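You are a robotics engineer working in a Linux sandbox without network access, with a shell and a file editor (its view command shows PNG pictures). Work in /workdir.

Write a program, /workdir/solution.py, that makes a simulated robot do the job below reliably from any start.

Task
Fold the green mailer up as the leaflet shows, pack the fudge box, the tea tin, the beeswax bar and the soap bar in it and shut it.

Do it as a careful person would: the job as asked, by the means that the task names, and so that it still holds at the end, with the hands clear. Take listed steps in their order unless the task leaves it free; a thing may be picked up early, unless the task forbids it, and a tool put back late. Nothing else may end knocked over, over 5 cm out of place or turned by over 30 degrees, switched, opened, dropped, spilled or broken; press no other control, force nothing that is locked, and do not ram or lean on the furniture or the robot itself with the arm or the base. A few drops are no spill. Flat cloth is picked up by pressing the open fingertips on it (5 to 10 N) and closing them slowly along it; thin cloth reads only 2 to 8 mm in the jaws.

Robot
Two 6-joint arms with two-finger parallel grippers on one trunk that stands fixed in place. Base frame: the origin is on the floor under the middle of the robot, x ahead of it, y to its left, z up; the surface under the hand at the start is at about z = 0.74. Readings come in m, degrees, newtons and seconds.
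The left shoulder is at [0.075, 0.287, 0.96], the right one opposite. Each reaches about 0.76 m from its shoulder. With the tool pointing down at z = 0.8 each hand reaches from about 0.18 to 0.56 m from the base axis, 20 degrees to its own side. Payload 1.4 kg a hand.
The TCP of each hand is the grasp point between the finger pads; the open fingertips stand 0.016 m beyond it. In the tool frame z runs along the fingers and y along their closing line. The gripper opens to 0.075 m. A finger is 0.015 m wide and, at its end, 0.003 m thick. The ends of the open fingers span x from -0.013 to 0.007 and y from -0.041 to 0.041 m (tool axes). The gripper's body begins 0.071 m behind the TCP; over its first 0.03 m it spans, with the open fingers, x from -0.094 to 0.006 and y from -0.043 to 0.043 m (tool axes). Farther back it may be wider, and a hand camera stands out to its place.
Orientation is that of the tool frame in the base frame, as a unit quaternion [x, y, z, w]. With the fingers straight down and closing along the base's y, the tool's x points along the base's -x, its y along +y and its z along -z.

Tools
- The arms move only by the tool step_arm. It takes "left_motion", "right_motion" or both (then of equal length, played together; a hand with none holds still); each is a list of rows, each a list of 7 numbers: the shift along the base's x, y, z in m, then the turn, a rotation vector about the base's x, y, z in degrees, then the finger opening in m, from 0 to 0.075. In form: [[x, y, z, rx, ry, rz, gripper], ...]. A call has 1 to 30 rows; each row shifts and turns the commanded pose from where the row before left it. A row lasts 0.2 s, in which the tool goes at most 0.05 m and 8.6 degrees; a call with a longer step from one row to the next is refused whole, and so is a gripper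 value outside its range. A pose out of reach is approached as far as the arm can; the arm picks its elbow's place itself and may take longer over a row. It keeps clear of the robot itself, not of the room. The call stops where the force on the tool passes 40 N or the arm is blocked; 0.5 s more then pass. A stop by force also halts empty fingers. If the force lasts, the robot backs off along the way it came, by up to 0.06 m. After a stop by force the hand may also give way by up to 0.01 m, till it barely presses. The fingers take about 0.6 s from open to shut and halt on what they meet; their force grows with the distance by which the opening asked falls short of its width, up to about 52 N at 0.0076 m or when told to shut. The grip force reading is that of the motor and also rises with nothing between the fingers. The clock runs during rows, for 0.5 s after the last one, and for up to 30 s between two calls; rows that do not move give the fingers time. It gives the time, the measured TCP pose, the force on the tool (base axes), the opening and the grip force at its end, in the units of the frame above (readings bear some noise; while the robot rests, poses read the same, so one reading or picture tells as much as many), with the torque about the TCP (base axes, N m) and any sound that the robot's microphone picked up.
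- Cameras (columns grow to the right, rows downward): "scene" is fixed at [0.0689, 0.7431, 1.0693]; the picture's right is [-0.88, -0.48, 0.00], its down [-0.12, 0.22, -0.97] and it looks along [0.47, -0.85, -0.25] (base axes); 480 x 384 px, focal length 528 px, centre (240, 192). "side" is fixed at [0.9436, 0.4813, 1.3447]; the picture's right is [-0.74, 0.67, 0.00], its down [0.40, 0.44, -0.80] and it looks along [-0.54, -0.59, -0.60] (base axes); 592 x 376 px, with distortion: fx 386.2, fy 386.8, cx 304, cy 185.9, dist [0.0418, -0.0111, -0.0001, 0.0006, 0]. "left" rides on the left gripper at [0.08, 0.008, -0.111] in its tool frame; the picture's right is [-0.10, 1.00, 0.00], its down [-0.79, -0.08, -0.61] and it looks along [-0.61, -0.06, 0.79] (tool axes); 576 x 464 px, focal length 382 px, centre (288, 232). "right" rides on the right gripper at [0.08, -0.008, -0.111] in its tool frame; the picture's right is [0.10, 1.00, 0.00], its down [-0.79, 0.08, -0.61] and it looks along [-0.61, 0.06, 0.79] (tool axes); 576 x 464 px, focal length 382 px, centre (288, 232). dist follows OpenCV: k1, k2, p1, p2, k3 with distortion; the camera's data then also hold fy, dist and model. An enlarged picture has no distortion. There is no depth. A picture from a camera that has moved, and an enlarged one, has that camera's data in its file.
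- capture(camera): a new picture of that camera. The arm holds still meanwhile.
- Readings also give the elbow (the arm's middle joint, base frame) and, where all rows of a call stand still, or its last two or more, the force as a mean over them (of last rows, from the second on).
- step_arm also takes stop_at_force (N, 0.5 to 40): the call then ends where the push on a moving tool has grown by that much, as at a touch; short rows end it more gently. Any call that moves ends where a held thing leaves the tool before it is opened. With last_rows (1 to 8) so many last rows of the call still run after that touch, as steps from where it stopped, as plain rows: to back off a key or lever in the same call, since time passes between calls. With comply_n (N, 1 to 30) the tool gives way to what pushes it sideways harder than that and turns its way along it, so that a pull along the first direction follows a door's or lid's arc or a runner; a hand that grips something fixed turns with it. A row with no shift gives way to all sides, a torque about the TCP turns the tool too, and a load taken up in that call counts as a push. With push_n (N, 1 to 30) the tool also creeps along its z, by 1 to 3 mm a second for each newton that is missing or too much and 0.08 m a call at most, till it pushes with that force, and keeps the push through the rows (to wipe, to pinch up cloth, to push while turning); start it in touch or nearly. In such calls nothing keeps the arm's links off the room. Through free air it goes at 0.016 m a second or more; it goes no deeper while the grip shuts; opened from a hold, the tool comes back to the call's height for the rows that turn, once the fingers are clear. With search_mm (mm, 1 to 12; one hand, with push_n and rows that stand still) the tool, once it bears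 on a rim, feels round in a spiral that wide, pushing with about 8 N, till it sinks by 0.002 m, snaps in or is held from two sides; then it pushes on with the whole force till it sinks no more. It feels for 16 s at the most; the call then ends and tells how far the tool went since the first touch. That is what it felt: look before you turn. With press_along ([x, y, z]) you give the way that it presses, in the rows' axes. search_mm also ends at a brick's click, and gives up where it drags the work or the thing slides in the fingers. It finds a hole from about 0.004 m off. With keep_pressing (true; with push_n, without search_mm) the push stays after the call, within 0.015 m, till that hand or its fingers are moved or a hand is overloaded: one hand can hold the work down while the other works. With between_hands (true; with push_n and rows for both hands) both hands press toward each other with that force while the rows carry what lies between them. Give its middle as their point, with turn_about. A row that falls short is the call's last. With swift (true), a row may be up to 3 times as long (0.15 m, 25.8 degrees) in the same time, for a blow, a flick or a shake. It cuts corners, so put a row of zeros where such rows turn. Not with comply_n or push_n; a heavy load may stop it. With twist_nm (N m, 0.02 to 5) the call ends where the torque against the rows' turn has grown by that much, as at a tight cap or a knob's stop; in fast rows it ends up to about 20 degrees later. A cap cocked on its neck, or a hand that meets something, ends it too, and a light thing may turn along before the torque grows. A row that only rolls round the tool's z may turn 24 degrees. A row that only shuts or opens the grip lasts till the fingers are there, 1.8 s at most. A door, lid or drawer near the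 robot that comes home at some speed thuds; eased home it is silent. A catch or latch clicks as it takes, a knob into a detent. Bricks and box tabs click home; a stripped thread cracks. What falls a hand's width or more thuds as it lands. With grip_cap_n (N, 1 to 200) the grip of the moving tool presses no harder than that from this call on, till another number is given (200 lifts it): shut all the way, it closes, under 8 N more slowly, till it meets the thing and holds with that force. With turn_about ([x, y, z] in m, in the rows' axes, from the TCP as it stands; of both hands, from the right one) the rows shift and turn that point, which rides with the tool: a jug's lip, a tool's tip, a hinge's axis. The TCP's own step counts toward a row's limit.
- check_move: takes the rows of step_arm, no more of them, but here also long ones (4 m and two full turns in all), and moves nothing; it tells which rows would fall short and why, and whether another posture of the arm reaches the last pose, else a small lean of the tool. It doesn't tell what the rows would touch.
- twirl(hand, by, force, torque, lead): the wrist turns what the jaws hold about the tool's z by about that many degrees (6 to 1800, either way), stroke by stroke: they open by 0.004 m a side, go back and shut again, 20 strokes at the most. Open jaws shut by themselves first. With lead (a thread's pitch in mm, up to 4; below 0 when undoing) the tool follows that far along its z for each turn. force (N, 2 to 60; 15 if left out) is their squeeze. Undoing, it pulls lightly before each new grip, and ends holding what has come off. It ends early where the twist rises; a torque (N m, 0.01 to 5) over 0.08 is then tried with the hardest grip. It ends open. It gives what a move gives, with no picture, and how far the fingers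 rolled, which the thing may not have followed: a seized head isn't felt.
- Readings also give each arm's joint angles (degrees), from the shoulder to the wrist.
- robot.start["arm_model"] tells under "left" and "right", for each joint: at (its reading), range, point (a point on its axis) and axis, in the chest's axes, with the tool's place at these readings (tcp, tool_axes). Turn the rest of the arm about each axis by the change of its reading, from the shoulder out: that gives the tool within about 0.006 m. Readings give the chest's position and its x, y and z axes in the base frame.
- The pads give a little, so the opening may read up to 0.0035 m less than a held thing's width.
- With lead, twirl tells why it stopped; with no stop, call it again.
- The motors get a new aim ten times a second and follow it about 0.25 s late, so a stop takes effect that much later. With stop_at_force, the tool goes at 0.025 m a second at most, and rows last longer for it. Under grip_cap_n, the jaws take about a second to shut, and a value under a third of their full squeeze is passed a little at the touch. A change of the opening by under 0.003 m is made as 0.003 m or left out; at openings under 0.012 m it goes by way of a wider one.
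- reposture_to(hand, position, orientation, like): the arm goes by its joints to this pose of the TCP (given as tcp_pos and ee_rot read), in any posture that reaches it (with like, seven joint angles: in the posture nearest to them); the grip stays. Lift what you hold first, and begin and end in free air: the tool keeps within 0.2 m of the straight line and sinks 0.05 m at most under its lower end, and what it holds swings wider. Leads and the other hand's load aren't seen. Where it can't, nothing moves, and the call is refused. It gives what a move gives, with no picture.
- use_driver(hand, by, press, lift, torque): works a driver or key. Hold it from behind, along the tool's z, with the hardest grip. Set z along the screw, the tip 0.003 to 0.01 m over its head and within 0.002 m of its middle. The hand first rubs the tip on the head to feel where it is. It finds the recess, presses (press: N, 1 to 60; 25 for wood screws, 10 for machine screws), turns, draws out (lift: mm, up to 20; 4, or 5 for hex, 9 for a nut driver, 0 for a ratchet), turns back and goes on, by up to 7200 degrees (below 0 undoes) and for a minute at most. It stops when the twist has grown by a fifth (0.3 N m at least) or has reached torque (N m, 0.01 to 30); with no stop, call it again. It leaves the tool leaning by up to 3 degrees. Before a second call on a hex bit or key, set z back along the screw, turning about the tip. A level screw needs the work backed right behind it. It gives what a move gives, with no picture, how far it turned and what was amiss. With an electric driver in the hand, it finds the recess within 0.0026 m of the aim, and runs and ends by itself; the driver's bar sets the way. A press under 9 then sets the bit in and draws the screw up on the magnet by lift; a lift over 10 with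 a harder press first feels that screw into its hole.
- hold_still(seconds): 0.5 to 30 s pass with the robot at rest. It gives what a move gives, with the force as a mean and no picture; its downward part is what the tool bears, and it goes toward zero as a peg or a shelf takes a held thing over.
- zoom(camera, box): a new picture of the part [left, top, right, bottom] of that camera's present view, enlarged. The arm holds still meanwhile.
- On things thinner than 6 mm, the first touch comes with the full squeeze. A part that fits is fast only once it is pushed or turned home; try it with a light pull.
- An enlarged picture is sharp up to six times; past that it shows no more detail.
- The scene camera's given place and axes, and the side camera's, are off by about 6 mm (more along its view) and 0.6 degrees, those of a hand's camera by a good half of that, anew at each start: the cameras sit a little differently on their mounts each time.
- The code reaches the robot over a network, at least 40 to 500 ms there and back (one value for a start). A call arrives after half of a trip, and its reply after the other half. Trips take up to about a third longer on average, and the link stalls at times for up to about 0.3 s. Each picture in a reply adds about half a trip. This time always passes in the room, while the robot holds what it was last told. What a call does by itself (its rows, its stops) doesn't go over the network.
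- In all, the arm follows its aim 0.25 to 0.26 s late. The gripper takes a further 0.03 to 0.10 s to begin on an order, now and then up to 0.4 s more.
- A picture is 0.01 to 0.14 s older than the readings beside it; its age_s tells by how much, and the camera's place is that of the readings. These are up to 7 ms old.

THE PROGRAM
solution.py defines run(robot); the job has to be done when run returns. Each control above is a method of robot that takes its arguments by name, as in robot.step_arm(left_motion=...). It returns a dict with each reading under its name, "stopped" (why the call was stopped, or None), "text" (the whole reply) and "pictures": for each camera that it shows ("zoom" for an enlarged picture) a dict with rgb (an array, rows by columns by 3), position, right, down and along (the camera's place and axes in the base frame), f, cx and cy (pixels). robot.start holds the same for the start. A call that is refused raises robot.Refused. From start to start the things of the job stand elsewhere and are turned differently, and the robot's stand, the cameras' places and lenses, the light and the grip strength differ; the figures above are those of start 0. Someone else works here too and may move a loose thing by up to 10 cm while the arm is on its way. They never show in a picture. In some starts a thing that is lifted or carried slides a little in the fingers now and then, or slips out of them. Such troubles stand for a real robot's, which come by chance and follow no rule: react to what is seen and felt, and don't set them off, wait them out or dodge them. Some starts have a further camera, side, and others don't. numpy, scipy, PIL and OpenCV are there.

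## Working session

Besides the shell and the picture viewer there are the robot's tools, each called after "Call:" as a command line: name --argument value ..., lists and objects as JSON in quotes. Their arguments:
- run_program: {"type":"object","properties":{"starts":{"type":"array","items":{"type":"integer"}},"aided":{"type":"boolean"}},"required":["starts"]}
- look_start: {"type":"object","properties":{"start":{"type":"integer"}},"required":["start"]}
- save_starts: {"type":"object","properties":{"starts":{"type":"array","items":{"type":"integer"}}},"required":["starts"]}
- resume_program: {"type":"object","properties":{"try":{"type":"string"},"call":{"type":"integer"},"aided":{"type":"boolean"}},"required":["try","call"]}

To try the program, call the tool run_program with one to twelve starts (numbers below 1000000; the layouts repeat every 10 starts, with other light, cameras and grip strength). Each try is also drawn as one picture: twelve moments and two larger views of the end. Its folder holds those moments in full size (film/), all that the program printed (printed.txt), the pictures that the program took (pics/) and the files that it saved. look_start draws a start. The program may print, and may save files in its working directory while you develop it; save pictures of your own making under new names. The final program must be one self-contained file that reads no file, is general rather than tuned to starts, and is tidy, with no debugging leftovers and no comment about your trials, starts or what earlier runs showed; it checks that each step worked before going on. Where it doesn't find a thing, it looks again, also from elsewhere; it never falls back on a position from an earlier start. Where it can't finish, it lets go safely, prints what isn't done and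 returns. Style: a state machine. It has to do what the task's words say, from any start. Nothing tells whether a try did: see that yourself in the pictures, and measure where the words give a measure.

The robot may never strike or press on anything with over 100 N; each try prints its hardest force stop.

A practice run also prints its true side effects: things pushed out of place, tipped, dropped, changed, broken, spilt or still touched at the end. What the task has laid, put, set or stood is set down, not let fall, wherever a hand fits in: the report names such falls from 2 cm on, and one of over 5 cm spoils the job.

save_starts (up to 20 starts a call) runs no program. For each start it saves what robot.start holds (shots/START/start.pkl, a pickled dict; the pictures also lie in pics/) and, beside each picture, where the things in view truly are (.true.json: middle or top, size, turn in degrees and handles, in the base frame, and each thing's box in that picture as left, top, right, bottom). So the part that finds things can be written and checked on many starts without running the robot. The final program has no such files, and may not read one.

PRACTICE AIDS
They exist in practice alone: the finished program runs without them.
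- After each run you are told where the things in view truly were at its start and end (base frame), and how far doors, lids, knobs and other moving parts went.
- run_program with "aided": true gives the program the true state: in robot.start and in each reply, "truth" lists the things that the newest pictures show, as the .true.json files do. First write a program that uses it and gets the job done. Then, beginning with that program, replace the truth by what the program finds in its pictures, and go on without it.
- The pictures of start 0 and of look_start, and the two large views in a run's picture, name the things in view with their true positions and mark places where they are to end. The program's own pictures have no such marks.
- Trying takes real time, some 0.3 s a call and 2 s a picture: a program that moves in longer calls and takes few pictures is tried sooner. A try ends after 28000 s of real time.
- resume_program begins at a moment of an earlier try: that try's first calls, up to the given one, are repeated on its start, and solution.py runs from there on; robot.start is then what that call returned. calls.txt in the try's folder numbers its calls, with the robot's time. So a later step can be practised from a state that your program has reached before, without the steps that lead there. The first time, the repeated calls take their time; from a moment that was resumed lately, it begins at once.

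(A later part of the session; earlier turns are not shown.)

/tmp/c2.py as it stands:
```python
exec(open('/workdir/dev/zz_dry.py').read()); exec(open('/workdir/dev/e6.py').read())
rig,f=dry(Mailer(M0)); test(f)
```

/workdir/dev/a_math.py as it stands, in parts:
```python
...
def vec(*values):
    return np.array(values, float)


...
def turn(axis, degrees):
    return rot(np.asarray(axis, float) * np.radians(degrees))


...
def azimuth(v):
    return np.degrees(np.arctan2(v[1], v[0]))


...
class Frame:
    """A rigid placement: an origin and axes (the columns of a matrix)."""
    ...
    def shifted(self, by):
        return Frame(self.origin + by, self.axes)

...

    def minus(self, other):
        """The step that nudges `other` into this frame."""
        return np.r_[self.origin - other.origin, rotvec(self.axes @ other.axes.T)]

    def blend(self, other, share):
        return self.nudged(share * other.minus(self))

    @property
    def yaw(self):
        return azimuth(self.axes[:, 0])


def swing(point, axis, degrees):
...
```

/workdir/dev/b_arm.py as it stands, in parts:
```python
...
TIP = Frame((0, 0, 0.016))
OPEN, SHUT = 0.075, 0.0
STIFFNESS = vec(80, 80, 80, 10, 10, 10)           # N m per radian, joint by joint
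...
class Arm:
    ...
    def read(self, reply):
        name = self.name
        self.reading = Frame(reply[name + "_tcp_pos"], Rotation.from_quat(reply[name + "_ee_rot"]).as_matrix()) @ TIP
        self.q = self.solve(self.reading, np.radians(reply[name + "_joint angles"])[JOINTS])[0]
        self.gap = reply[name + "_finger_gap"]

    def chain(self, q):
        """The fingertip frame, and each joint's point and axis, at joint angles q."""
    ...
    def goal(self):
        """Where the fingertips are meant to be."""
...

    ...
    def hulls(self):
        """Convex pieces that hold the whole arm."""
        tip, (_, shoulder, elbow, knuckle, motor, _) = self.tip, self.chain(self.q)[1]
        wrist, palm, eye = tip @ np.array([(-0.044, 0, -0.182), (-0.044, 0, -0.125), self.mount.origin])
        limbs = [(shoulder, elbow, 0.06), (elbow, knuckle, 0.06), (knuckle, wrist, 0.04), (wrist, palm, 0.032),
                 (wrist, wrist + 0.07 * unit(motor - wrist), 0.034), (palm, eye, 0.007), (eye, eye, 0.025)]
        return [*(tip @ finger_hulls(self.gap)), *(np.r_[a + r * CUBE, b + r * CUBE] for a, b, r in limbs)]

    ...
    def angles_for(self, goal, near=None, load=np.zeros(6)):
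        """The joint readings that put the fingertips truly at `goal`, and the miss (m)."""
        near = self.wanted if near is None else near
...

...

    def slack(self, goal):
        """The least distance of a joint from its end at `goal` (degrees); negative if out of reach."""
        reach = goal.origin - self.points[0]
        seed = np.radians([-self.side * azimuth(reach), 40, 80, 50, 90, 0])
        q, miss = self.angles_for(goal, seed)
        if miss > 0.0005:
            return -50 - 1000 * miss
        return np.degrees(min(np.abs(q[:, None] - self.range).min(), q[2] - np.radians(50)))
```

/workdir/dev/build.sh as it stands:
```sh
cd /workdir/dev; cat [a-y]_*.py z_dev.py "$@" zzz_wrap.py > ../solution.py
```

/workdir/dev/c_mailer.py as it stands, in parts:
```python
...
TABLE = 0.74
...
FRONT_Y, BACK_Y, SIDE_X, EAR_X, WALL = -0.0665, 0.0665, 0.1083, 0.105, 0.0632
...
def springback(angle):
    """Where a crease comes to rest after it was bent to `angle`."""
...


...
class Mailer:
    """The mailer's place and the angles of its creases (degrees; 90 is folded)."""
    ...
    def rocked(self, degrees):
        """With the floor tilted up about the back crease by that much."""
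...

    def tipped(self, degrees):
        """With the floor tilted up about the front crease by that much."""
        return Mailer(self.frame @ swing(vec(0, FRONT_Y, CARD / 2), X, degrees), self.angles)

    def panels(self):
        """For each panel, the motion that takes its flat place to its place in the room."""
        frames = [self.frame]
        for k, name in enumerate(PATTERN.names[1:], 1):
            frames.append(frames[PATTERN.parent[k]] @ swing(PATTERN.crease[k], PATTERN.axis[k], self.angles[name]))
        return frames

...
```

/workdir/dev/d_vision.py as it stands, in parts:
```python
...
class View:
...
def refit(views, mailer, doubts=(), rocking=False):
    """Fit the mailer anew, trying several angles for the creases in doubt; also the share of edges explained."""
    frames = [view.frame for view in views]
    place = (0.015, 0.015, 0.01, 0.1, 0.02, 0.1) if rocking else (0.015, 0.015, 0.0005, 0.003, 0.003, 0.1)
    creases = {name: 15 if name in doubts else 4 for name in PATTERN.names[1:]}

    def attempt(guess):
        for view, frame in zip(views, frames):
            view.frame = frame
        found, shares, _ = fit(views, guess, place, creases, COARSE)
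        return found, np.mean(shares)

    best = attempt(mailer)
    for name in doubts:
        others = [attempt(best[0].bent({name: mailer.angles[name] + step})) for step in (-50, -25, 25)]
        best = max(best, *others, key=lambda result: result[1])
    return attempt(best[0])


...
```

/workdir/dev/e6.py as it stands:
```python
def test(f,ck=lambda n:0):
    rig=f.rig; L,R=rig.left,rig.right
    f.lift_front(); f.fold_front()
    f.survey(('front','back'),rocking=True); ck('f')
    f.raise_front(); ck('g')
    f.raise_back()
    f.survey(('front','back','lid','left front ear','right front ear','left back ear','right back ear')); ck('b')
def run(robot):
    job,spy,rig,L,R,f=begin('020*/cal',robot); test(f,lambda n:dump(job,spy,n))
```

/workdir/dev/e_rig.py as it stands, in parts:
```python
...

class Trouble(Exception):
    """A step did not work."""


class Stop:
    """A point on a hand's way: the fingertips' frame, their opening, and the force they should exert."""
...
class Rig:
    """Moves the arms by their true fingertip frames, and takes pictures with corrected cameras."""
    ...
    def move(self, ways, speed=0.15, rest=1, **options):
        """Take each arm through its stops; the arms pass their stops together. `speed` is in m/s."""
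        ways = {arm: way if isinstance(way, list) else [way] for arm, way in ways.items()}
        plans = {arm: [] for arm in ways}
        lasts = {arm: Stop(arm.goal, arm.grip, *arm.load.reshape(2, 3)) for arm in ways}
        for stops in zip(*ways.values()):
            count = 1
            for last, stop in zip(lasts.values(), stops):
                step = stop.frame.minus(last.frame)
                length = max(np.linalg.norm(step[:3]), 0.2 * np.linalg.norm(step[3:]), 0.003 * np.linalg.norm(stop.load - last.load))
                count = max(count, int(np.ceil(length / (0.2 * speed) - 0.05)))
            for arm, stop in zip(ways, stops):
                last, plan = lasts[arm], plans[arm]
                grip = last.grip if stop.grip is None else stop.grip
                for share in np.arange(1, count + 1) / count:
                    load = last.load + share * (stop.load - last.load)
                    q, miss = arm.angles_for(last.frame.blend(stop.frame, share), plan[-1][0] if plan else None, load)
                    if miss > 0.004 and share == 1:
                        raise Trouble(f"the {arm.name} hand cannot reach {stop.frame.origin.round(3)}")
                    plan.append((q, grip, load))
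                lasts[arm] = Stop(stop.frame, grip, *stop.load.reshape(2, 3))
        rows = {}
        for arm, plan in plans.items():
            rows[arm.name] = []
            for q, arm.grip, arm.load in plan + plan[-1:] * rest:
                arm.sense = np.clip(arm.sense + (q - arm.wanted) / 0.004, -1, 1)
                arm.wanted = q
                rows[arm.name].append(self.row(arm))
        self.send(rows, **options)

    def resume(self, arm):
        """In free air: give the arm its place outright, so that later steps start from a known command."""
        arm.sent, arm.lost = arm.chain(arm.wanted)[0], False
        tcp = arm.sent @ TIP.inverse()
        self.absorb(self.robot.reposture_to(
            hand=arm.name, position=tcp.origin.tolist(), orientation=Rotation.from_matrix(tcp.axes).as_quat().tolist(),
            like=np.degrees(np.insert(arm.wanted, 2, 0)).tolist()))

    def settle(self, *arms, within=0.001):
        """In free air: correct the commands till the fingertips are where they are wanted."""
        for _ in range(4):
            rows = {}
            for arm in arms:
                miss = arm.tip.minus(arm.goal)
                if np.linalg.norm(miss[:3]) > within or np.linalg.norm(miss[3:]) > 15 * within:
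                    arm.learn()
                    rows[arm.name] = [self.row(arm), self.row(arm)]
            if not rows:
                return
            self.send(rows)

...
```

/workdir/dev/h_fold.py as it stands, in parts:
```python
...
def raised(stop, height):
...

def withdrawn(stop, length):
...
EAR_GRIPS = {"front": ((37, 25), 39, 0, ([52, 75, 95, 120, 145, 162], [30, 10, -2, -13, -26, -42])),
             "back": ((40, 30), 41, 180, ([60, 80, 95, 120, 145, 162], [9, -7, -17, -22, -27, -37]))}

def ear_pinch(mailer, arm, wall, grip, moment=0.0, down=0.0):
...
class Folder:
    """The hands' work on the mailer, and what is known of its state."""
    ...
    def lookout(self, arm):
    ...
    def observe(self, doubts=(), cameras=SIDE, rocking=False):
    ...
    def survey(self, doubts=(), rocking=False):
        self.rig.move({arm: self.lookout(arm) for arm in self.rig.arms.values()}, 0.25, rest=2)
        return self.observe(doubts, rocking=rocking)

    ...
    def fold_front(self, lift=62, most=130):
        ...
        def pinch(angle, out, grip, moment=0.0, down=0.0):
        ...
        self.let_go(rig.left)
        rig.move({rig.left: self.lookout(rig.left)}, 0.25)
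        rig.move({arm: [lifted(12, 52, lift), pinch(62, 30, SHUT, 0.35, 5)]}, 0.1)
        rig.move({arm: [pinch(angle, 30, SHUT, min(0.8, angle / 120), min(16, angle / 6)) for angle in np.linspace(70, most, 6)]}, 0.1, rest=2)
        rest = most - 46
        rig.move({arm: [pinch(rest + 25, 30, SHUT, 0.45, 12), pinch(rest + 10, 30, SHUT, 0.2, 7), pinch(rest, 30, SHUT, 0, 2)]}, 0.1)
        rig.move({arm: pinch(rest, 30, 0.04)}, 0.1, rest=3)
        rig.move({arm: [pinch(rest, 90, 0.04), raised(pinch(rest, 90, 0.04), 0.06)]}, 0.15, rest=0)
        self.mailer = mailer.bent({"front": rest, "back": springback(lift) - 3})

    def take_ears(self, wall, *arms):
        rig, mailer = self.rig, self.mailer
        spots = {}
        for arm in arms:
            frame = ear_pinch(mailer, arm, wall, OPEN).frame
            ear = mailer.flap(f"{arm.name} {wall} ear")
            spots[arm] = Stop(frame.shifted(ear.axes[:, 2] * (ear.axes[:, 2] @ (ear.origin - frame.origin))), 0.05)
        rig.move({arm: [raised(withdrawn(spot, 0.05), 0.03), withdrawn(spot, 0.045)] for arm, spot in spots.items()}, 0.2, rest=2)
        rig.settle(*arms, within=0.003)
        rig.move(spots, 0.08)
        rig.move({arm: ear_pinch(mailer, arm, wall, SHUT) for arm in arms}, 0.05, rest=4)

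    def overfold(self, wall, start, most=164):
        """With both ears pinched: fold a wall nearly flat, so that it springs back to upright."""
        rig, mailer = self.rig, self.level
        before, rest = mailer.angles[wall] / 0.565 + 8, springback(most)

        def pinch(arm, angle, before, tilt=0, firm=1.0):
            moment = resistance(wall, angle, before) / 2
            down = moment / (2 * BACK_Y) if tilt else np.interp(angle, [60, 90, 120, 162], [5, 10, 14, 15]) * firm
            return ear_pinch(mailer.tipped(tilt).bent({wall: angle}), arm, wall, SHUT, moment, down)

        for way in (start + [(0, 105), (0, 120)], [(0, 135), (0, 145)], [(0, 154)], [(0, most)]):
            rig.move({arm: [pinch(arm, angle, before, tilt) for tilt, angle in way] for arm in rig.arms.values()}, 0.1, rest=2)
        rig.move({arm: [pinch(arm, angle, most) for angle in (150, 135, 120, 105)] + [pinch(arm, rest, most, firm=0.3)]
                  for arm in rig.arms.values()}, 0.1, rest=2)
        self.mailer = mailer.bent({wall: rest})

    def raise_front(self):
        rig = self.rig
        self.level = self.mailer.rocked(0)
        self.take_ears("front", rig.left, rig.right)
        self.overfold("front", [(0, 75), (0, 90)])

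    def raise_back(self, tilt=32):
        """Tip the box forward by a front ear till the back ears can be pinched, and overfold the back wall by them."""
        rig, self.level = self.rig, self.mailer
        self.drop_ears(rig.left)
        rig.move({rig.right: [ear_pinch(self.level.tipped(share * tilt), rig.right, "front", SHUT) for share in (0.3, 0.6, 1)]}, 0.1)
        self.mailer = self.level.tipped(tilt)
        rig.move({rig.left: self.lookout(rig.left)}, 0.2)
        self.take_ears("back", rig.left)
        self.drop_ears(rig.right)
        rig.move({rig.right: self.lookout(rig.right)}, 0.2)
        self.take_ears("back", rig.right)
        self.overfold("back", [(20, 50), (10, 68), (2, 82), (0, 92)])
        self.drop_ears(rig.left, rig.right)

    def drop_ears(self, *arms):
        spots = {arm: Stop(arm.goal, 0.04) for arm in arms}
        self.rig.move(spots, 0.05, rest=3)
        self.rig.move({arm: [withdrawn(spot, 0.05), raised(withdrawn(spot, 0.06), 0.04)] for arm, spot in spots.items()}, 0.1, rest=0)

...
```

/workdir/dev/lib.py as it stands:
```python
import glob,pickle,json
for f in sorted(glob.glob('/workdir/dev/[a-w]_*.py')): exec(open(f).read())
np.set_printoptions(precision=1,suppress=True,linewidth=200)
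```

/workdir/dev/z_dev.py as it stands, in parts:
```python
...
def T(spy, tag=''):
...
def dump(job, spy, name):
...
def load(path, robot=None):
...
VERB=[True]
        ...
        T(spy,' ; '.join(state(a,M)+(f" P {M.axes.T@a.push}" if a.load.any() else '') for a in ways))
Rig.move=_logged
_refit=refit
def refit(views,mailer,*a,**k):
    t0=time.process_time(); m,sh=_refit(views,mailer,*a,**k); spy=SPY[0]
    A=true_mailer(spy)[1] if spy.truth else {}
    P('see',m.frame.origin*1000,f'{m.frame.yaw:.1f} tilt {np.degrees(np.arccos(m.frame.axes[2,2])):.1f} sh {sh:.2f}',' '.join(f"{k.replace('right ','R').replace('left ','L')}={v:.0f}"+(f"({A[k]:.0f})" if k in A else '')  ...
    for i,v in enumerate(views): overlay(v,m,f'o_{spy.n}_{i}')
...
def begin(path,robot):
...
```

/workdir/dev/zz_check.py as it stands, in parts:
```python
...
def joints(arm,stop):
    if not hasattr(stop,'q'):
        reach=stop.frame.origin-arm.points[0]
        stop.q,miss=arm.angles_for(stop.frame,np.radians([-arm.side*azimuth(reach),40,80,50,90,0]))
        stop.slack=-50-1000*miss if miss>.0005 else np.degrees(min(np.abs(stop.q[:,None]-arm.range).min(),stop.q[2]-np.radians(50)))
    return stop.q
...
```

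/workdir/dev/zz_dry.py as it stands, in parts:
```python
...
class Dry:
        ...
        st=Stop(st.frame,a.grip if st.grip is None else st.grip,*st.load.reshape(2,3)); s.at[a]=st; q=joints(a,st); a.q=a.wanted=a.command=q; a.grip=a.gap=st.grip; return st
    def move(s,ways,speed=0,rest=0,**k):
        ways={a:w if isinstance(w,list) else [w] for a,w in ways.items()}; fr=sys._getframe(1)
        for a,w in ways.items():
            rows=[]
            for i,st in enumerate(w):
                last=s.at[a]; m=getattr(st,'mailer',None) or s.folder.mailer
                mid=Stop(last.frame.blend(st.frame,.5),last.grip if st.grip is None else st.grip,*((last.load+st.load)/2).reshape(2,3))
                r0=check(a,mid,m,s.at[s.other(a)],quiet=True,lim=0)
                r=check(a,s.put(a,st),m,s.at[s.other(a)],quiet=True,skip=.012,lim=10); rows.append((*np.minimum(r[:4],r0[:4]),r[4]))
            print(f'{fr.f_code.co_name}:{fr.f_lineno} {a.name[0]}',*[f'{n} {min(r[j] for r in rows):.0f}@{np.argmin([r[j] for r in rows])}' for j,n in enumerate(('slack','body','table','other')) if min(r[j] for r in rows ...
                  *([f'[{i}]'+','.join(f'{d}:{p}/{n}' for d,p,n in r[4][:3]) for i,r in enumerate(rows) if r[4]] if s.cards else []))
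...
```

```bash
cd /workdir/dev; cat > /tmp/c9.py <<'EOF'
exec(open('/workdir/dev/zz_check.py').read())
for x0 in (.39,.405):
 m=Mailer(Frame((x0,0,TABLE),turn(Z,-90)),{'back':28,'front':86}).tipped(32)
 st=ear_pinch(m,R,'back',.05); q=joints(R,st); print(st.frame.origin*1000,st.frame.axes[:,2]*100)
 for w,up,out in ((0,0,0),(.02,0,0),(.045,0,0),(.05,.03,0),(.04,0,.02),(.05,.03,.04)):
    s=raised(withdrawn(st,w),up); s=Stop(s.frame.shifted(vec(-out,-out,0)),.05); q2,miss=R.angles_for(s.frame,q); print(w,up,out,np.degrees(q2).round(),round(miss*1000,1))
print(np.degrees(joints(R,Folder.lookout(None,R))))
m=Mailer(Frame((.39,0,TABLE),turn(Z,-90)),{'back':86,'front':86})
st=ear_pinch(m,R,'back',.05); q=joints(R,st); print(st.frame.origin*1000,st.frame.axes[:,2]*100)
for w,up,out in ((0,0,0),(.02,0,0),(.045,0,0),(.05,.03,0),(.04,0,.02),(.05,.03,.04)):
    s=raised(withdrawn(st,w),up); s=Stop(s.frame.shifted(vec(-out,-out,0)),.05); q2,miss=R.angles_for(s.frame,q); print(w,up,out,np.degrees(q2).round(),round(miss*1000,1))
EOF
time python3 /tmp/c9.py
```

```text
[ 452.2 -134.9  848.9] [-22.6  74.5 -62.7]
0 0 0 [  0.  49.  85.  66.  42. 104.] 0.0
0.02 0 0 [ -2.  49.  81.  71.  42. 101.] 0.0
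0.045 0 0 [-4. 50. 77. 78. 43. 98.] 0.0
0.05 0.03 0 [-5. 48. 73. 84. 44. 97.] 0.0
0.04 0 0.02 [-7. 47. 84. 76. 45. 94.] 0.0
0.05 0.03 0.04 [-11.  42.  84.  84.  47.  89.] 0.0
[ 467.2 -134.9  848.9] [-22.6  74.5 -62.7]
0 0 0 [  0.  52.  79.  69.  42. 104.] 0.0
0.02 0 0 [ -2.  53.  75.  74.  42. 101.] 0.0
0.045 0 0 [-4. 53. 70. 81. 43. 98.] 0.0
0.05 0.03 0 [-5. 51. 66. 87. 44. 97.] 0.0
0.04 0 0.02 [-7. 50. 78. 79. 44. 95.] 0.0
0.05 0.03 0.04 [-11.  45.  79.  86.  46.  89.] 0.0
[  6.1  -1.9 102.9  72.7  77.5 -63.2]
[ 465.  -134.7  781. ] [-18.9  74.1 -64.4]
0 0 0 [ 0. 63. 75. 58. 42. 74.] 0.0
0.02 0 0 [-2. 63. 73. 63. 43. 71.] 0.0
0.045 0 0 [-4. 63. 69. 69. 43. 68.] 0.0
0.05 0.03 0 [-4. 60. 67. 74. 44. 67.] 0.0
0.04 0 0.02 [-6. 60. 76. 67. 44. 65.] 0.0
0.05 0.03 0.04 [-10.  53.  80.  73.  46.  60.] 0.0
real	0m0.447s
user	0m0.573s
sys	0m0.032s
```

```bash
cd /workdir/dev; python3 - <<'EOF'
s=open('b_arm.py').read()
a=s.index('    def slack(self, goal):')
s=s[:a]+'''    def posture(self, goal):
        """As angles_for, whatever the arm's present posture."""
        return self.angles_for(goal, np.radians([-self.side * azimuth(goal.origin - self.points[0]), 40, 80, 50, 90, 0]))

    def slack(self, goal):
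        """The least distance of a joint from its end at `goal` (degrees); negative if out of reach."""
        q, miss = self.posture(goal)
        if miss > 0.0005:
            return -50 - 1000 * miss
        return np.degrees(min(np.abs(q[:, None] - self.range).min(), q[2] - np.radians(50)))
'''
open('b_arm.py','w').write(s)
s=open('e_rig.py').read()
s=s.replace('''                lasts[arm] = Stop(stop.frame, grip, *stop.load.reshape(2, 3))
        rows = {}
''','''                lasts[arm] = Stop(stop.frame, grip, *stop.load.reshape(2, 3))
        self.play(plans, rest, **options)

    def travel(self, stops, rest=0):
        """Swing each arm to a stop through free air, joint by joint."""
        ends = {arm: arm.posture(stop.frame) for arm, stop in stops.items()}
        if any(miss > 0.004 for _, miss in ends.values()):
            raise Trouble("a hand cannot reach its place")
        count = 1 + int(max(np.abs((q - arm.wanted) / JOINT_STEP).max() for arm, (q, _) in ends.items()))
        self.play({arm: [(q, arm.grip if stops[arm].grip is None else stops[arm].grip, np.zeros(6))
                         for q in np.linspace(arm.wanted, end, count + 1)[1:]] for arm, (end, _) in ends.items()}, rest)

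    def play(self, plans, rest, **options):
        """Run through each arm's joint angles, openings and loads, and stay for `rest` rows."""
        rows = {}
''')
s=s.replace('''class Trouble(Exception):''','''JOINT_STEP = np.radians([5, 5, 6, 8, 8, 8])


class Trouble(Exception):''')
open('e_rig.py','w').write(s)
s=open('h_fold.py').read()
s=s.replace('''        rig.move({arm: [raised(withdrawn(spot, 0.05), 0.03), withdrawn(spot, 0.045)] for arm, spot in spots.items()}, 0.2, rest=2)
''','''        rig.travel({arm: self.clear_of(arm, spot) for arm, spot in spots.items()})
        rig.move({arm: withdrawn(spot, 0.045) for arm, spot in spots.items()}, 0.2, rest=2)
''')
s=s.replace('''[withdrawn(spot, 0.05), raised(withdrawn(spot, 0.06), 0.04)]''','''[withdrawn(spot, 0.05), self.clear_of(arm, spot)]''')
s=s.replace('''    def take_ears(''','''    def clear_of(self, arm, spot):
        """Drawn back from an ear, far enough for the wrist to turn."""
        far = withdrawn(spot, 0.05).frame.origin
        return Stop(Frame((np.clip(far[0], 0.33, 0.42), far[1] + arm.side * 0.07, max(far[2], 0.87)), spot.frame.axes), spot.grip)

    def take_ears(''')
s=s.replace('rig.move({rig.left: self.lookout(rig.left)}, 0.2)\n        self.take_ears("back"','self.take_ears("back"').replace('''        rig.move({rig.right: self.lookout(rig.right)}, 0.2)\n''','')
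s=s.replace('self.rig.move({arm: self.lookout(arm) for arm in self.rig.arms.values()}, 0.25, rest=2)','self.rig.travel({arm: self.lookout(arm) for arm in self.rig.arms.values()}, rest=3)')
s=s.replace('([60, 80, 95, 120, 145, 162], [9, -7, -17, -22, -27, -37])','([60, 80, 95, 120, 145, 162], [9, -2, -9, -19, -27, -37])')
open('h_fold.py','w').write(s)
s=open('zz_dry.py').read()
s=s.replace('''    def settle(''','''    def travel(s,stops,rest=0):
        for a,st in stops.items():
            g=a.grip if st.grip is None else st.grip; way=[]
            for q in np.linspace(a.wanted,joints(a,Stop(st.frame)),9)[1:]: way.append(Stop(a.chain(q)[0],g))
            s.move({a:way},depth=2)
    def settle(''').replace('def move(s,ways,speed=0,rest=0,**k):','def move(s,ways,speed=0,rest=0,depth=1,**k):').replace('sys._getframe(1)','sys._getframe(depth)')
open('zz_dry.py','w').write(s)
s=open('z_dev.py').read()
s=s.replace('''Rig.move=_logged''','''Rig.move=_logged
_travel=Rig.travel
def _ltravel(rig,ways,*a,**k):
    _travel(rig,ways,*a,**k); spy=rig.robot
    if VERB[0] and getattr(spy,'folder',None): T(spy,'travel '+''.join(a.name[0] for a in ways))
Rig.travel=_ltravel''')
open('z_dev.py','w').write(s)
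EOF
cat > /workdir/dry <<'EOF'
python3 /tmp/c2.py | sed 's/\[[0-9]*\]-1:\(left\|right\) \(front\|back\) ear\/finger//g' | awk 'NF>2' | cut -c1-260
EOF
sh /workdir/dry | tail -n +12
```

```text
fold_front:144 r [0]4:front/finger
take_ears:160 l slack 3@7
take_ears:160 r slack 3@7
overfold:177 l ,7:left back ear/rail
overfold:177 r ,7:right back ear/rail
drop_ears:203 l slack 7@1
raise_back:192 r slack 14@2   
take_ears:160 l slack 5@7
take_ears:161 l slack -312@0 table -110@0
take_ears:163 l slack 14@0
take_ears:164 l slack 14@0 
drop_ears:202 r slack 14@0 
drop_ears:203 r slack -127@1
take_ears:160 r slack 3@0
take_ears:161 r slack -312@0 table -110@0
take_ears:163 r slack 14@0
take_ears:164 r slack 14@0 
overfold:177 l table 13@4      
overfold:177 r table 13@4      
overfold:177 l table 19@0  
overfold:177 r table 19@0  
overfold:178 l table 13@3     
overfold:178 r table 13@3     
drop_ears:202 l table 15@0
drop_ears:202 r table 15@0
```

```bash
cd /workdir/dev; python3 - <<'EOF'
s=open('b_arm.py').read()
s=s.replace('''        return self.angles_for(goal, np.radians([-self.side * azimuth(goal.origin - self.points[0]), 40, 80, 50, 90, 0]))
''','''        for roll in (0, 80, -80):
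            q, miss = self.angles_for(goal, np.radians([-self.side * azimuth(goal.origin - self.points[0]), 40, 80, 50, 90, roll]))
            if miss < 0.0005:
                break
        return q, miss
''')
open('b_arm.py','w').write(s)
s=open('zz_check.py').read()
s=s.replace('arm.angles_for(stop.frame,np.radians([-arm.side*azimuth(reach),40,80,50,90,0]))','arm.posture(stop.frame)')
open('zz_check.py','w').write(s)
s=open('h_fold.py').read()
s=s.replace('''        far = withdrawn(spot, 0.05).frame.origin
        return Stop(Frame((np.clip(far[0], 0.33, 0.42), far[1] + arm.side * 0.07, max(far[2], 0.87)), spot.frame.axes), spot.grip)
''','''        far = withdrawn(spot, 0.05).frame
        share = np.clip((far.origin[0] - self.mailer.frame.origin[0]) / 0.05, 0, 1)
        return Stop(far.shifted(vec(-0.04 * share, 0.06 * arm.side * share, 0.03)), spot.grip)
''')
open('h_fold.py','w').write(s)
EOF
sh /workdir/dry | tail -n +13; sh build.sh e6.py
```

```text
overfold:178 l ,7:left back ear/rail
overfold:178 r ,7:right back ear/rail
raise_back:193 r slack 14@2   
take_ears:161 l slack 0@7
take_ears:162 l slack -303@0
take_ears:164 l slack 14@0
take_ears:165 l slack 14@0 
drop_ears:203 r slack 14@0 
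drop_ears:204 r slack 3@0
take_ears:161 r slack 0@7
take_ears:162 r slack -303@0
take_ears:164 r slack 14@0
take_ears:165 r slack 14@0 
overfold:178 l table 13@4      
overfold:178 r table 13@4      
overfold:178 l table 19@0  
overfold:178 r table 19@0  
overfold:179 l table 13@3     
overfold:179 r table 13@3     
drop_ears:203 l table 15@0
drop_ears:203 r table 15@0
```

```bash
cd /workdir/dev; python3 - <<'EOF'
s=open('b_arm.py').read()
s=s.replace('''        for roll in (0, 80, -80):
            q, miss = self.angles_for(goal, np.radians([-self.side * azimuth(goal.origin - self.points[0]), 40, 80, 50, 90, roll]))
            if miss < 0.0005:
                break
        return q, miss
''','''        bearing = -self.side * azimuth(goal @ WRIST - self.points[0])
        seeds = [np.radians([bearing, 40, 80, 50, yaw, roll]) for yaw in (45, 90, 135) for roll in (-80, 0, 80)]
        return self.angles_for(goal, max(seeds, key=lambda q: np.trace(self.chain(q)[0].axes.T @ goal.axes)))
''')
s=s.replace('OPEN, SHUT = 0.075, 0.0','WRIST = vec(-0.044, 0, -0.182)\nOPEN, SHUT = 0.075, 0.0').replace("np.array([(-0.044, 0, -0.182), (-0.044","np.array([WRIST, (-0.044")
open('b_arm.py','w').write(s)
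s=open('h_fold.py').read()
s=s.replace('vec(-0.04 * share, 0.06 * arm.side * share, 0.03)','vec(-0.04 * share, 0.05 * arm.side * share, 0.03 * (far.origin[2] < 0.85 or not share))')
open('h_fold.py','w').write(s)
EOF
sh /workdir/dry | tail -n +13; sh build.sh e6.py
```

```text
overfold:178 l ,7:left back ear/rail
overfold:178 r ,7:right back ear/rail
raise_back:193 r slack 14@2   
take_ears:161 l slack 7@7
take_ears:162 l slack 8@0
take_ears:164 l slack 14@0
take_ears:165 l slack 14@0 
drop_ears:203 r slack 14@0 
drop_ears:204 r slack 3@1
take_ears:161 r slack 7@7
take_ears:162 r slack 8@0
take_ears:164 r slack 14@0
take_ears:165 r slack 14@0 
overfold:178 l table 13@4      
overfold:178 r table 13@4      
overfold:178 l table 19@0  
overfold:178 r table 19@0  
overfold:179 l table 13@3     
overfold:179 r table 13@3     
drop_ears:203 l table 15@0
drop_ears:203 r table 15@0
```

Call:
resume_program --try "020_start0" --call 107 --aided true

```text
start 0: the program ran to its end; ended at 307 s after 42 calls; force stops 0; side effects: gift mailer right front ear is still touched; picture: runs/050_start0/film.png
truly, at the start (base frame, m): green mailer middle [0.453, 0.0, 0.741], turned -147.0 degrees; fudge box middle [0.4, 0.282, 0.749], turned -10.0 degrees; green mailer inside top [0.455, -0.003, 0.743], turned -147.0 degrees; tea tin middle [0.587, 0.245, 0.749], turned 179.0 degrees; beeswax bar middle [0.386, -0.454, 0.748], turned -100.0 degrees; soap bar middle [0.293, -0.324, 0.749], turned 179.0 degrees; green mailer right back ear middle [0.393, -0.154, 0.741], turned to 0.0 degrees (shut 90.0, open 0.0); green mailer right lid wing middle [0.459, -0.23, 0.741], turned to 0.0 degrees (shut 90.0, open 0.0); green mailer right inner wall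 middle [0.278, -0.114, 0.741], turned to 0.0 degrees (shut 90.0, open 0.0); green mailer right wall top middle [0.306, -0.095, 0.741], turned to 0.0 degrees (shut 90.0, open 0.0); green mailer right front ear middle [0.287, 0.007, 0.741], turned to -0.0 degrees (shut 90.0, open 0.0); green mailer right outer wall middle [0.335, -0.076, 0.741], turned to 0.0 degrees (shut 90.0, open 0.0); green mailer front wall middle [0.399, 0.082, 0.741], turned to 0.0 degrees (shut 90.0, open 0.0); green mailer back wall middle [0.506, -0.082, 0.741], turned to -0.0 degrees (shut 90.0, open 0.0); green mailer lid middle [0.559, -0.162, 0.741], turned to 0.0 degrees (shut 90.0, open 0.0); green mailer tuck flap middle [0.61, -0.24, 0.741], turned to -0.0 degrees (shut 90.0, open 0.0)
truly, at the end (base frame, m): green mailer middle [0.365, -0.027, 0.754], turned -80.0 degrees; fudge box middle [0.4, 0.282, 0.749], turned -10.0 degrees; green mailer inside top [0.369, -0.026, 0.755], turned -80.0 degrees; tea tin middle [0.587, 0.245, 0.749], turned 179.0 degrees; beeswax bar middle [0.386, -0.454, 0.748], turned -100.0 degrees; soap bar middle [0.289, -0.339, 0.749], turned 159.0 degrees; green mailer right front ear middle [0.313, -0.169, 0.796], turned to 16.7 degrees (shut 90.0, open 0.0); green mailer right outer wall middle [0.388, -0.165, 0.763], turned to 0.1 degrees (shut 90.0, open 0.0); green mailer right wall top middle [0.394, -0.199, 0.766], turned to -0.0 degrees (shut 90.0, open 0.0); green mailer right inner wall middle [0.4, -0.233, 0.768], turned to 0.0 degrees (shut 90.0, open 0.0); green mailer left wall top middle [0.336, 0.145, 0.745], turned to 0.7 degrees (shut 90.0, open 0.0); green mailer left inner wall middle [0.331, 0.179, 0.744], turned to 0.5 degrees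 (shut 90.0, open 0.0); green mailer left outer wall middle [0.342, 0.111, 0.746], turned to 2.2 degrees (shut 90.0, open 0.0); green mailer left front ear middle [0.257, 0.093, 0.771], turned to -9.2 degrees (shut 90.0, open 0.0); green mailer front wall middle [0.283, -0.039, 0.783], turned to 55.7 degrees (shut 90.0, open 0.0); green mailer left back ear middle [0.437, 0.122, 0.752], turned to 0.2 degrees (shut 90.0, open 0.0)
truly, parts that move: green mailer right back ear turns from 90 (shut) to 0 (open) degrees: 0 at the start, 0 to 1.4 on the way, 1.1 at the end; green mailer right lid wing turns from 90 (shut) to 0 (open) degrees: 0 at the start, 0 to 0.1 on the way, 0 at the end; green mailer right inner wall turns from 90 (shut) to 0 (open) degrees: 0 at the start, 0 to 0 on the way, 0 at the end; green mailer right wall top turns from 90 (shut) to 0 (open) degrees: 0 at the start, 0 to 0 on the way, -0 at the end; green mailer right front ear turns from 90 (shut) to 0 (open) degrees: -0 at the start, -41.4 to 16.7 on the way, 16.7 at the end; green mailer right outer wall turns from 90 (shut) to 0 (open) degrees: 0 at the start, 0 to 1.3 on the way, 0.1 at the end; green mailer front wall turns from 90 (shut) to 0 (open) degrees: 0 at the start, 0 to 152.9 on the way, 55.7 at the end; green mailer back wall turns from 90 (shut) to 0 (open) degrees: -0 at the start, -0 to 61.7 on the way, 23.1 at the end
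```

```bash
/workdir/log | cut -c1-300
```

```text
/workdir/runs/050_start0
[108] l at [-46.7 110.5  18.5] miss [-1.5  1.6  2.1] r1 g0.0 [383, -28, 742] -91.0  
[110] l at [-48.1 107.    7. ] miss [-3.  -1.4  0.7] r1 g0.0 P [  0.7   0.3 -20.6] [383, -28, 742] -91.0  
[111] r at [  64.3 -100.4   11.4] miss [ 2.2 -1.   1.1] r0 g75.0 [383, -28, 742] -91.0  
[115] r at [ 63.3 -98.3   4.8] miss [1.2 0.  2.5] r0 g75.0 P [-0.1  0.4 -3.5] [383, -28, 742] -91.0  
[116] r at [ 64.7 -94.4   5.3] miss [ 2.9 -2.4  0.5] r1 g75.0 P [ -0.4   8.3 -15.1] [383, -28, 742] -91.0  
[117] r at [ 72.3 -46.7 118. ] miss [10.3  5.5  1.5] r2 g75.0 P [-2.   6.2 -2.7] [401, -33, 781] -88.0 36 back=36 front=6
[118] r at [ 62.9 -94.3  68. ] miss [ 0.8 -1.8  0.5] r1 g75.0 [389, -33, 752] -88.0 9 back=9
[119] r at [  63.1 -106.8   75.8] miss [-2.  -1.2  3.1] r0 g75.0 [389, -33, 752] -88.0 9 back=9
see [390.  -28.2 750. ] -88.3 tilt 9.0 sh 0.76 back=9(9) 0.2s
[122] r at [  62.5 -106.3   24.9] miss [-2.6 -0.8  0.1] r0 g75.0 [389, -33, 752] -88.0 9 back=9
[124] r at [ 67.3 -93.1  21.4] miss [  2.2 -12.4  -6.4] r3 g26.2 [389, -33, 746] -88.0 4 back=4 front=27
[125] r at [ 64.7 -83.4  27.3] miss [-0.4 -2.7 -0.6] r1 g8.2 P [ 0.4  0.6 -5.6] [389, -33, 742] -88.0  front=52
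[126] r at [ 66.5  11.2 148.3] miss [ 1.5 -1.5  0.7] r1 g2.3 P [-0.2  2.9 -1.4] [424, -32, 801] -88.0 62 back=62 front=45
[127] r at [ 66.4 -55.9  95.8] miss [ 1.3 -0.1 -2.1] r0 g2.3 P [ 0.5 -1.  -0.8] [397, -33, 774] -88.0 29 back=29 front=46
[128] l at [-46.6 107.3  78.2] miss [-1.1  2.1  2. ] r1 g0.0 [397, -33, 774] -88.0 29 front=47 back=29
[129] l at [-299.6  -49.6  235.1] miss [0.3 0.8 0.1] r1 g75.0 [396, -34, 774] -88.0 29 front=47 back=29
[130] r at [ 64.8 -82.8  30.4] miss [-0.3 -2.1  2.6] r1 g2.3 P [ -3.2   5.2 -13.1] [385, -35, 741] -89.0  front=63 back=23
[131] r at [ 65.1 -53.   25.3] miss [-0.  -5.8  0.9] r3 g2.3 P [  1.2   1.1 -15.6] [385, -35, 741] -89.0  front=133 back=23
[132] r at [ 66.8 -75.3  31.4] miss [ 1.8 -5.5  0.2] r1 g2.3 P [-1.   1.3 -5.1] [385, -35, 741] -89.0  front=85 back=23
[133] r at [ 65.9 -74.5  32. ] miss [ 0.9 -4.7  0.7] r1 g40.3 [385, -35, 742] -89.0  front=69 back=23
[134] r at [ 66.6 -75.8 151.6] miss [1.6 0.2 0.7] r1 g40.3 [391, -35, 768] -89.0 23 front=69 back=23
[135] travel lr [391, -35, 768] -89.0 23 front=69
see [403.4 -29.4 747.7] -89.0 tilt 6.6 sh 0.29 front=86(69) back=-10 lid=18 Lback ear=-3 Louter=4(0) Lwing=4 Rback ear=-7(1) Rtop=-3(-0) Rinner=-3(0) 0.8s
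checkpoint f call 137
[138] travel lr [391, -35, 768] -89.0 23 front=69
[139] l at [-168.1  -65.3   80.3] miss [-2.2 -1.3 -0.4] r0 g50.0 ; r at [165.  -65.3  84.5] miss [ 0.4 -1.   1.1] r1 g50.0 [391, -35, 768] -89.0 23 
[140] l at [-132.7  -65.2   52.1] miss [-1.9 -0.3 -0.6] r1 g50.0 ; r at [132.6 -64.6  55.1] miss [2.7 0.6 0.3] r0 g50.0 [391, -35, 768] -89.0 23 front=69
[141] l at [-132.5  -64.8   51.9] miss [-1.7 -0.6 -0.8] r0 g2.1 ; r at [132.5 -65.3  53.9] miss [ 2.7 -1.  -0.8] r0 g2.1 [401, -36, 763] -89.0 18 front=75
[142] l at [-133.3  -42.8   13.3] miss [ -3.6  10.2 -23.1] r5 g2.1 P [-5.6 -0.4 -2.2] ; r at [130.7 -39.9  16.4] miss [  1.   13.  -19.9] r5 g2.1 P [ 5.6 -0.7 -3.1] [431, -33, 741] -89.0  Rfront ear=-12 Lfront ear=-13 front=115
[143] l at [-130.8  -41.2   17.9] miss [ -3.    1.3 -13.8] r4 g2.1 P [ -0.4   0.1 -10. ] ; r at [128.5 -38.2  19.8] miss [  0.7   4.2 -11.8] r3 g2.1 P [ 1.6 -0.3 -9.9] [431, -33, 741] -89.0  Rfront ear=-25 Lfront ear=-26 front=141
[144] l at [-128.7  -41.    20.8] miss [-2.8 -1.5 -9.6] r2 g2.1 P [ -0.4   0.5 -11.7] ; r at [126.1 -37.6  22.5] miss [ 0.1  1.8 -7.8] r3 g2.1 P [  1.3  -0.2 -11.4] [432, -33, 741] -89.0  Rfront ear=-33 Lfront ear=-34 front=150
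[145] l at [-124.7  -35.4   23.4] miss [-0.9  0.  -4.4] r5 g2.5 P [  1.9   0.1 -13.2] ; r at [125.7 -29.1  25.1] miss [ 1.8  6.3 -2.6] r7 g2.7 P [ -1.9  -1.3 -14.1] [440, -33, 741] -88.0  Rfront ear=-41 Lfront ear=-42 front=153
[146] l at [-134.2  -69.4   32.1] miss [-3.9 -2.5 -6.3] r2 g2.1 P [ 0.1 -0.7  0.2] ; r at [130.9 -72.5  32.4] miss [ 0.6 -5.6 -6. ] r2 g2.1 P [ 1.2 -0.4  1.2] [396, -35, 753] -90.0 9 Rfront ear=4 front=80
checkpoint g call 146
[147] l at [-131.5  -68.5   37.8] miss [-1.2 -1.6 -0.6] r1 g40.1 [395, -37, 753] -89.0 9 Rfront ear=2 Lfront ear=-9 front=80
[148] l at [-171.4  -65.7  102.2] miss [-2.2  0.9  2.3] r0 g40.1 [395, -37, 753] -89.0 9 Rfront ear=2 Lfront ear=-9 front=80
[149] r at [128.2 -82.   38.2] miss [ 0.5 -4.  -0.1] r1 g2.1 [365, -27, 754] -80.0 5 Rfront ear=17 Louter=2 Lfront ear=-9 front=56
 line 1441, in run <  line 1438, in run <  line 1435, in test <  line 1144, in raise_back <  line 1110, in take_ears <  line 1414, in _ltravel <  line 702, in travel
<run_path>.Trouble: a hand cannot reach its place
```

```bash
cd /workdir/dev; python3 - <<'EOF'
s=open('d_vision.py').read()
s=s.replace('''    best = attempt(mailer)
''','''    guesses = [mailer.rocked(0), mailer.rocked(mailer.angles["back"])] if rocking else [mailer]
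    best = max(map(attempt, guesses), key=lambda result: result[1])
''')
open('d_vision.py','w').write(s)
s=open('c_mailer.py').read()
s=s.replace('''        """With the floor tilted up about the front crease by that much."""
        return Mailer(''','''        """With the floor tilted up about the front crease by that much; below zero, about the back crease."""
        return self.rocked(-degrees) if degrees < 0 else Mailer(''')
s=s.replace('''    def panels(self):''','''    @property
    def tilt(self):
        return np.degrees(np.arcsin(self.frame.axes[2, 1]))

    def panels(self):''')
open('c_mailer.py','w').write(s)
s=open('h_fold.py').read()
s=s.replace('''        self.overfold("front", [(0, 75), (0, 90)])''','''        self.overfold("front", [(min(self.mailer.tilt, 0) / 2, 75), (0, 82), (0, 92)])''')
s=s.replace('down = moment / (2 * BACK_Y) if tilt else','down = moment / (2 * BACK_Y) * (tilt > 0) if tilt else')
s=s.replace('''        rig.move({arm: [pinch(arm, angle, most) for angle in (150, 135, 120, 105)] + [pinch(arm, rest, most, firm=0.3)]
                  for arm in rig.arms.values()}, 0.1, rest=2)
''','''        for angle in (158, 150, 135, 120, 105):
            rig.move({arm: pinch(arm, angle, most) for arm in rig.arms.values()}, 0.1)
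        rig.move({arm: pinch(arm, rest, most, firm=0.3) for arm in rig.arms.values()}, 0.1, rest=2)
''')
s=s.replace('"back": springback(lift) - 3','"back": springback(lift) - 7')
open('h_fold.py','w').write(s)
EOF
cat > e6.py <<'EOF'
def test(f,ck=lambda n:0):
    rig=f.rig; L,R=rig.left,rig.right
    f.mailer=Mailer(Frame((.387,-.031,TABLE),turn(Z,-89)),{'front':69,'back':23})
    f.observe(('front','back'),rocking=True); ck('f')
    f.raise_front(); ck('g')
    f.raise_back()
    f.survey(('front','back','lid','left front ear','right front ear','left back ear','right back ear')); ck('b')
def run(robot):
    job,spy,rig,L,R,f=begin('050*/f',robot); test(f,lambda n:dump(job,spy,n))
EOF
sh build.sh e6.py
```

```text
(no output)
```

Call:
resume_program --try "050_start0" --call 137 --aided true

```text
start 0: the program ran to its end; ended at 332 s after 25 calls; force stops 0; side effects: gift mailer right front ear is still touched; picture: runs/051_start0/film.png
truly, at the start (base frame, m): green mailer middle [0.453, 0.0, 0.741], turned -147.0 degrees; fudge box middle [0.4, 0.282, 0.749], turned -10.0 degrees; green mailer inside top [0.455, -0.003, 0.743], turned -147.0 degrees; tea tin middle [0.587, 0.245, 0.749], turned 179.0 degrees; beeswax bar middle [0.386, -0.454, 0.748], turned -100.0 degrees; soap bar middle [0.293, -0.324, 0.749], turned 179.0 degrees; green mailer right back ear middle [0.393, -0.154, 0.741], turned to 0.0 degrees (shut 90.0, open 0.0); green mailer right lid wing middle [0.459, -0.23, 0.741], turned to 0.0 degrees (shut 90.0, open 0.0); green mailer right inner wall middle [0.278, -0.114, 0.741], turned to 0.0 degrees (shut 90.0, open 0.0); green mailer right wall top middle [0.306, -0.095, 0.741], turned to 0.0 degrees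 (shut 90.0, open 0.0); green mailer right front ear middle [0.287, 0.007, 0.741], turned to -0.0 degrees (shut 90.0, open 0.0); green mailer right outer wall middle [0.335, -0.076, 0.741], turned to 0.0 degrees (shut 90.0, open 0.0); green mailer front wall middle [0.399, 0.082, 0.741], turned to 0.0 degrees (shut 90.0, open 0.0); green mailer back wall middle [0.506, -0.082, 0.741], turned to -0.0 degrees (shut 90.0, open 0.0); green mailer lid middle [0.559, -0.162, 0.741], turned to 0.0 degrees (shut 90.0, open 0.0); green mailer tuck flap middle [0.61, -0.24, 0.741], turned to -0.0 degrees (shut 90.0, open 0.0)
truly, at the end (base frame, m): green mailer middle [0.377, -0.029, 0.749], turned -87.0 degrees; fudge box middle [0.4, 0.282, 0.749], turned -10.0 degrees; green mailer inside top [0.381, -0.029, 0.75], turned -87.0 degrees; tea tin middle [0.587, 0.245, 0.749], turned 179.0 degrees; beeswax bar middle [0.386, -0.454, 0.748], turned -100.0 degrees; soap bar middle [0.289, -0.339, 0.749], turned 159.0 degrees; green mailer right front ear middle [0.313, -0.168, 0.785], turned to 2.4 degrees (shut 90.0, open 0.0); green mailer right outer wall middle [0.385, -0.169, 0.749], turned to 0.3 degrees (shut 90.0, open 0.0); green mailer right wall top middle [0.388, -0.204, 0.749], turned to -0.0 degrees (shut 90.0, open 0.0); green mailer left back ear middle [0.464, 0.111, 0.75], turned to 0.1 degrees (shut 90.0, open 0.0); green mailer right inner wall middle [0.39, -0.238, 0.749], turned to 0.0 degrees (shut 90.0, open 0.0); green mailer left lid wing middle [0.56, 0.103, 0.777], turned to 0.1 degrees (shut 90.0, open 0.0); green mailer left outer wall middle [0.368, 0.111, 0.749], turned to 0.5 degrees (shut 90.0, open 0.0); green mailer front wall middle [0.303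, -0.034, 0.786], turned to 70.2 degrees (shut 90.0, open 0.0); green mailer left wall top middle [0.366, 0.145, 0.749], turned to -0.0 degrees (shut 90.0, open 0.0); green mailer left inner wall middle [0.364, 0.18, 0.75], turned to 0.0 degrees (shut 90.0, open 0.0)
truly, parts that move: green mailer right back ear turns from 90 (shut) to 0 (open) degrees: 0 at the start, 0 to 1.4 on the way, 1.2 at the end; green mailer right lid wing turns from 90 (shut) to 0 (open) degrees: 0 at the start, 0 to 0 on the way, 0 at the end; green mailer right inner wall turns from 90 (shut) to 0 (open) degrees: 0 at the start, 0 to 0 on the way, 0 at the end; green mailer right wall top turns from 90 (shut) to 0 (open) degrees: 0 at the start, 0 to 0 on the way, -0 at the end; green mailer right front ear turns from 90 (shut) to 0 (open) degrees: -0 at the start, -43.7 to 23.4 on the way, 2.4 at the end; green mailer right outer wall turns from 90 (shut) to 0 (open) degrees: 0 at the start, 0 to 1.3 on the way, 0.3 at the end; green mailer front wall turns from 90 (shut) to 0 (open) degrees: 0 at the start, 0 to 135.1 on the way, 70.2 at the end; green mailer back wall turns from 90 (shut) to 0 (open) degrees: -0 at the start, -0 to 61.7 on the way, 23.1 at the end
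```

```bash
/workdir/log | cut -c1-260
```

```text
/workdir/runs/051_start0
see [393.  -29.7 767.6] -88.9 tilt 23.2 sh 0.50 front=68(69) back=22 0.8s
checkpoint f call 139
[140] travel lr [391, -35, 768] -89.0 23 front=69
[141] l at [-167.3  -54.2  118.5] miss [-1.7 -0.7 -1.5] r1 g50.0 ; r at [165.  -55.2 121.4] miss [-0.  -1.6  0.7] r0 g50.0 [391, -35, 768] -89.0 23 front=69
[142] l at [-132.1  -54.2   91.3] miss [-1.6  0.1 -0.4] r1 g50.0 ; r at [132.5 -54.3  93.4] miss [2.4 0.  1. ] r0 g50.0 [391, -35, 768] -89.0 23 front=69
[143] l at [-132.4  -55.1   89.5] miss [-1.9 -0.9 -2.3] r0 g2.1 ; r at [132.4 -54.3  92.6] miss [ 2.3 -0.   0.2] r0 g2.1 [393, -34, 768] -89.0 23 front=69
[144] l at [-132.3  -55.9   35.8] miss [-2.6 -3.  -0.6] r2 g2.1 P [  2.2   2.2 -15.3] ; r at [130.1 -55.1  38.3] miss [ 0.4 -2.3  2.1] r1 g2.1 P [ -0.7   1.8 -14.9] [385, -34, 742] -89.0  Lfront ear=-14 Rfront ear=-13 front=122
[145] l at [-129.9  -46.7   32.2] miss [-2.2 -4.1  0.5] r2 g2.1 P [  1.4   0.5 -15.3] ; r at [126.8 -46.1  35.1] miss [-1.  -3.6  3.5] r1 g2.1 P [ -0.1   0.3 -15.2] [385, -34, 741] -89.0  Lfront ear=-26 Rfront ear=-25
[146] l at [-128.1  -46.4   33.4] miss [-2.3 -6.9  2.9] r2 g2.3 P [  1.8   0.8 -15.5] ; r at [125.6 -45.6  35.8] miss [-0.3 -6.2  5.4] r2 g2.5 P [ -0.3   0.6 -15.4] [385, -34, 741] -89.0  Lfront ear=-34 Rfront ear=-33
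[147] l at [-125.2  -46.9   35.4] miss [ -1.4 -11.4   7.6] r4 g3.6 P [  2.8   1.6 -16. ] ; r at [123.2 -45.8  37.9] miss [ -0.7 -10.4  10.2] r3 g3.8 P [ -1.6   1.2 -16. ] [385, -34, 741] -89.0  Lfront ear=-44 Rfront ear=-44
[148] l at [-127.   -47.2   34.8] miss [-2.1 -9.2  5.1] r5 g2.5 P [  3.7   1.1 -15.5] ; r at [126.  -46.2  37.1] miss [ 1.  -8.3  7.5] r5 g2.5 P [ -3.1   0.7 -15.9] [385, -34, 741] -89.0  Lfront ear=-38 Rfront ear=-37
[149] l at [-128.3  -46.7   33. ] miss [-1.6 -5.8  1.9] r3 g2.1 P [  2.5   0.7 -15. ] ; r at [126.9 -45.9  35.3] miss [ 0.1 -5.1  4.3] r2 g2.1 P [ -1.6   0.3 -15. ] [385, -34, 741] -89.0  Lfront ear=-30 Rfront ear=-30
[150] l at [-130.1  -50.5   34.4] miss [-1.5 -3.8  0.5] r2 g2.1 P [  2.2   0.5 -14.8] ; r at [128.1 -49.7  36.9] miss [-0.6 -3.1  3. ] r1 g2.1 P [ -0.9  -0.1 -14.5] [385, -34, 742] -89.0  Lfront ear=-21 Rfront ear=-20 front=135
[151] l at [-130.8  -56.5   36.1] miss [-1.2 -3.6 -0.2] r1 g2.1 P [  1.6   1.9 -14.2] ; r at [129.4 -55.6  38.7] miss [-0.3 -2.7  2.4] r1 g2.1 P [ -1.3   1.8 -14.6] [385, -34, 742] -89.0  Lfront ear=-13 Rfront ear=-12 front=120
[152] l at [-131.6  -61.9   37.3] miss [-1.5 -2.1 -0.6] r1 g2.1 P [  1.5   2.6 -12.5] ; r at [129.7 -61.8  39.8] miss [-0.5 -2.2  1.9] r1 g2.1 P [ -1.    2.2 -12.3] [385, -34, 742] -89.0  Lfront ear=-6 Rfront ear=-6 front=105
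[153] l at [-133.6  -66.9   37.2] miss [-3.3  0.  -1.2] r1 g2.1 P [ 1.8  0.5 -3.8] ; r at [129.8 -67.5  40.6] miss [-0.5 -0.6  2.2] r1 g2.1 P [-1.2 -0.1 -3.8] [385, -34, 741] -89.0  Lfront ear=2 Rfront ear=2 front=88
checkpoint g call 153
[154] l at [-131.8  -64.7   38.4] miss [-1.5  2.2  0. ] r1 g40.1 [385, -34, 742] -89.0  Rfront ear=2 Lfront ear=-8 front=88
[155] l at [-168.8  -65.1  101.3] miss [0.3 1.4 1.4] r1 g40.1 [385, -34, 742] -89.0  Rfront ear=2 Lfront ear=-8 front=88
[156] r at [126.  -82.3  40.5] miss [-1.7 -4.3  2.2] r1 g2.1 [377, -30, 742] -86.0  Rfront ear=23 Lfront ear=-7 front=57
[158] travel l [376, -30, 742] -86.0  Rfront ear=23 front=57
[159] l at [-170.2  101.   132.7] miss [-1.8 -1.   1.2] r0 g50.2 [376, -30, 742] -86.0  Rfront ear=23 front=57
[160] l at [-136.3   89.4  105.7] miss [-1.4  0.3  1.3] r0 g50.2 [376, -30, 742] -86.0  Rfront ear=23 front=57
[161] l at [-136.5   87.2  107.5] miss [-1.6  2.1  0.4] r0 g0.0 [376, -30, 742] -86.0  Rfront ear=23 front=57
[162] r at [125.6 -63.2  40.5] miss [-2.1 -4.6  2.2] r1 g40.1 [377, -29, 749] -87.0 6 Rfront ear=2 front=70
 line 1447, in run <  line 1444, in run <  line 1441, in test <  line 1151, in raise_back <  line 1159, in drop_ears <  line 1413, in _logged <  line 698, in move
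<run_path>.Trouble: the right hand cannot reach [ 0.3 -0.2  0.8]
```

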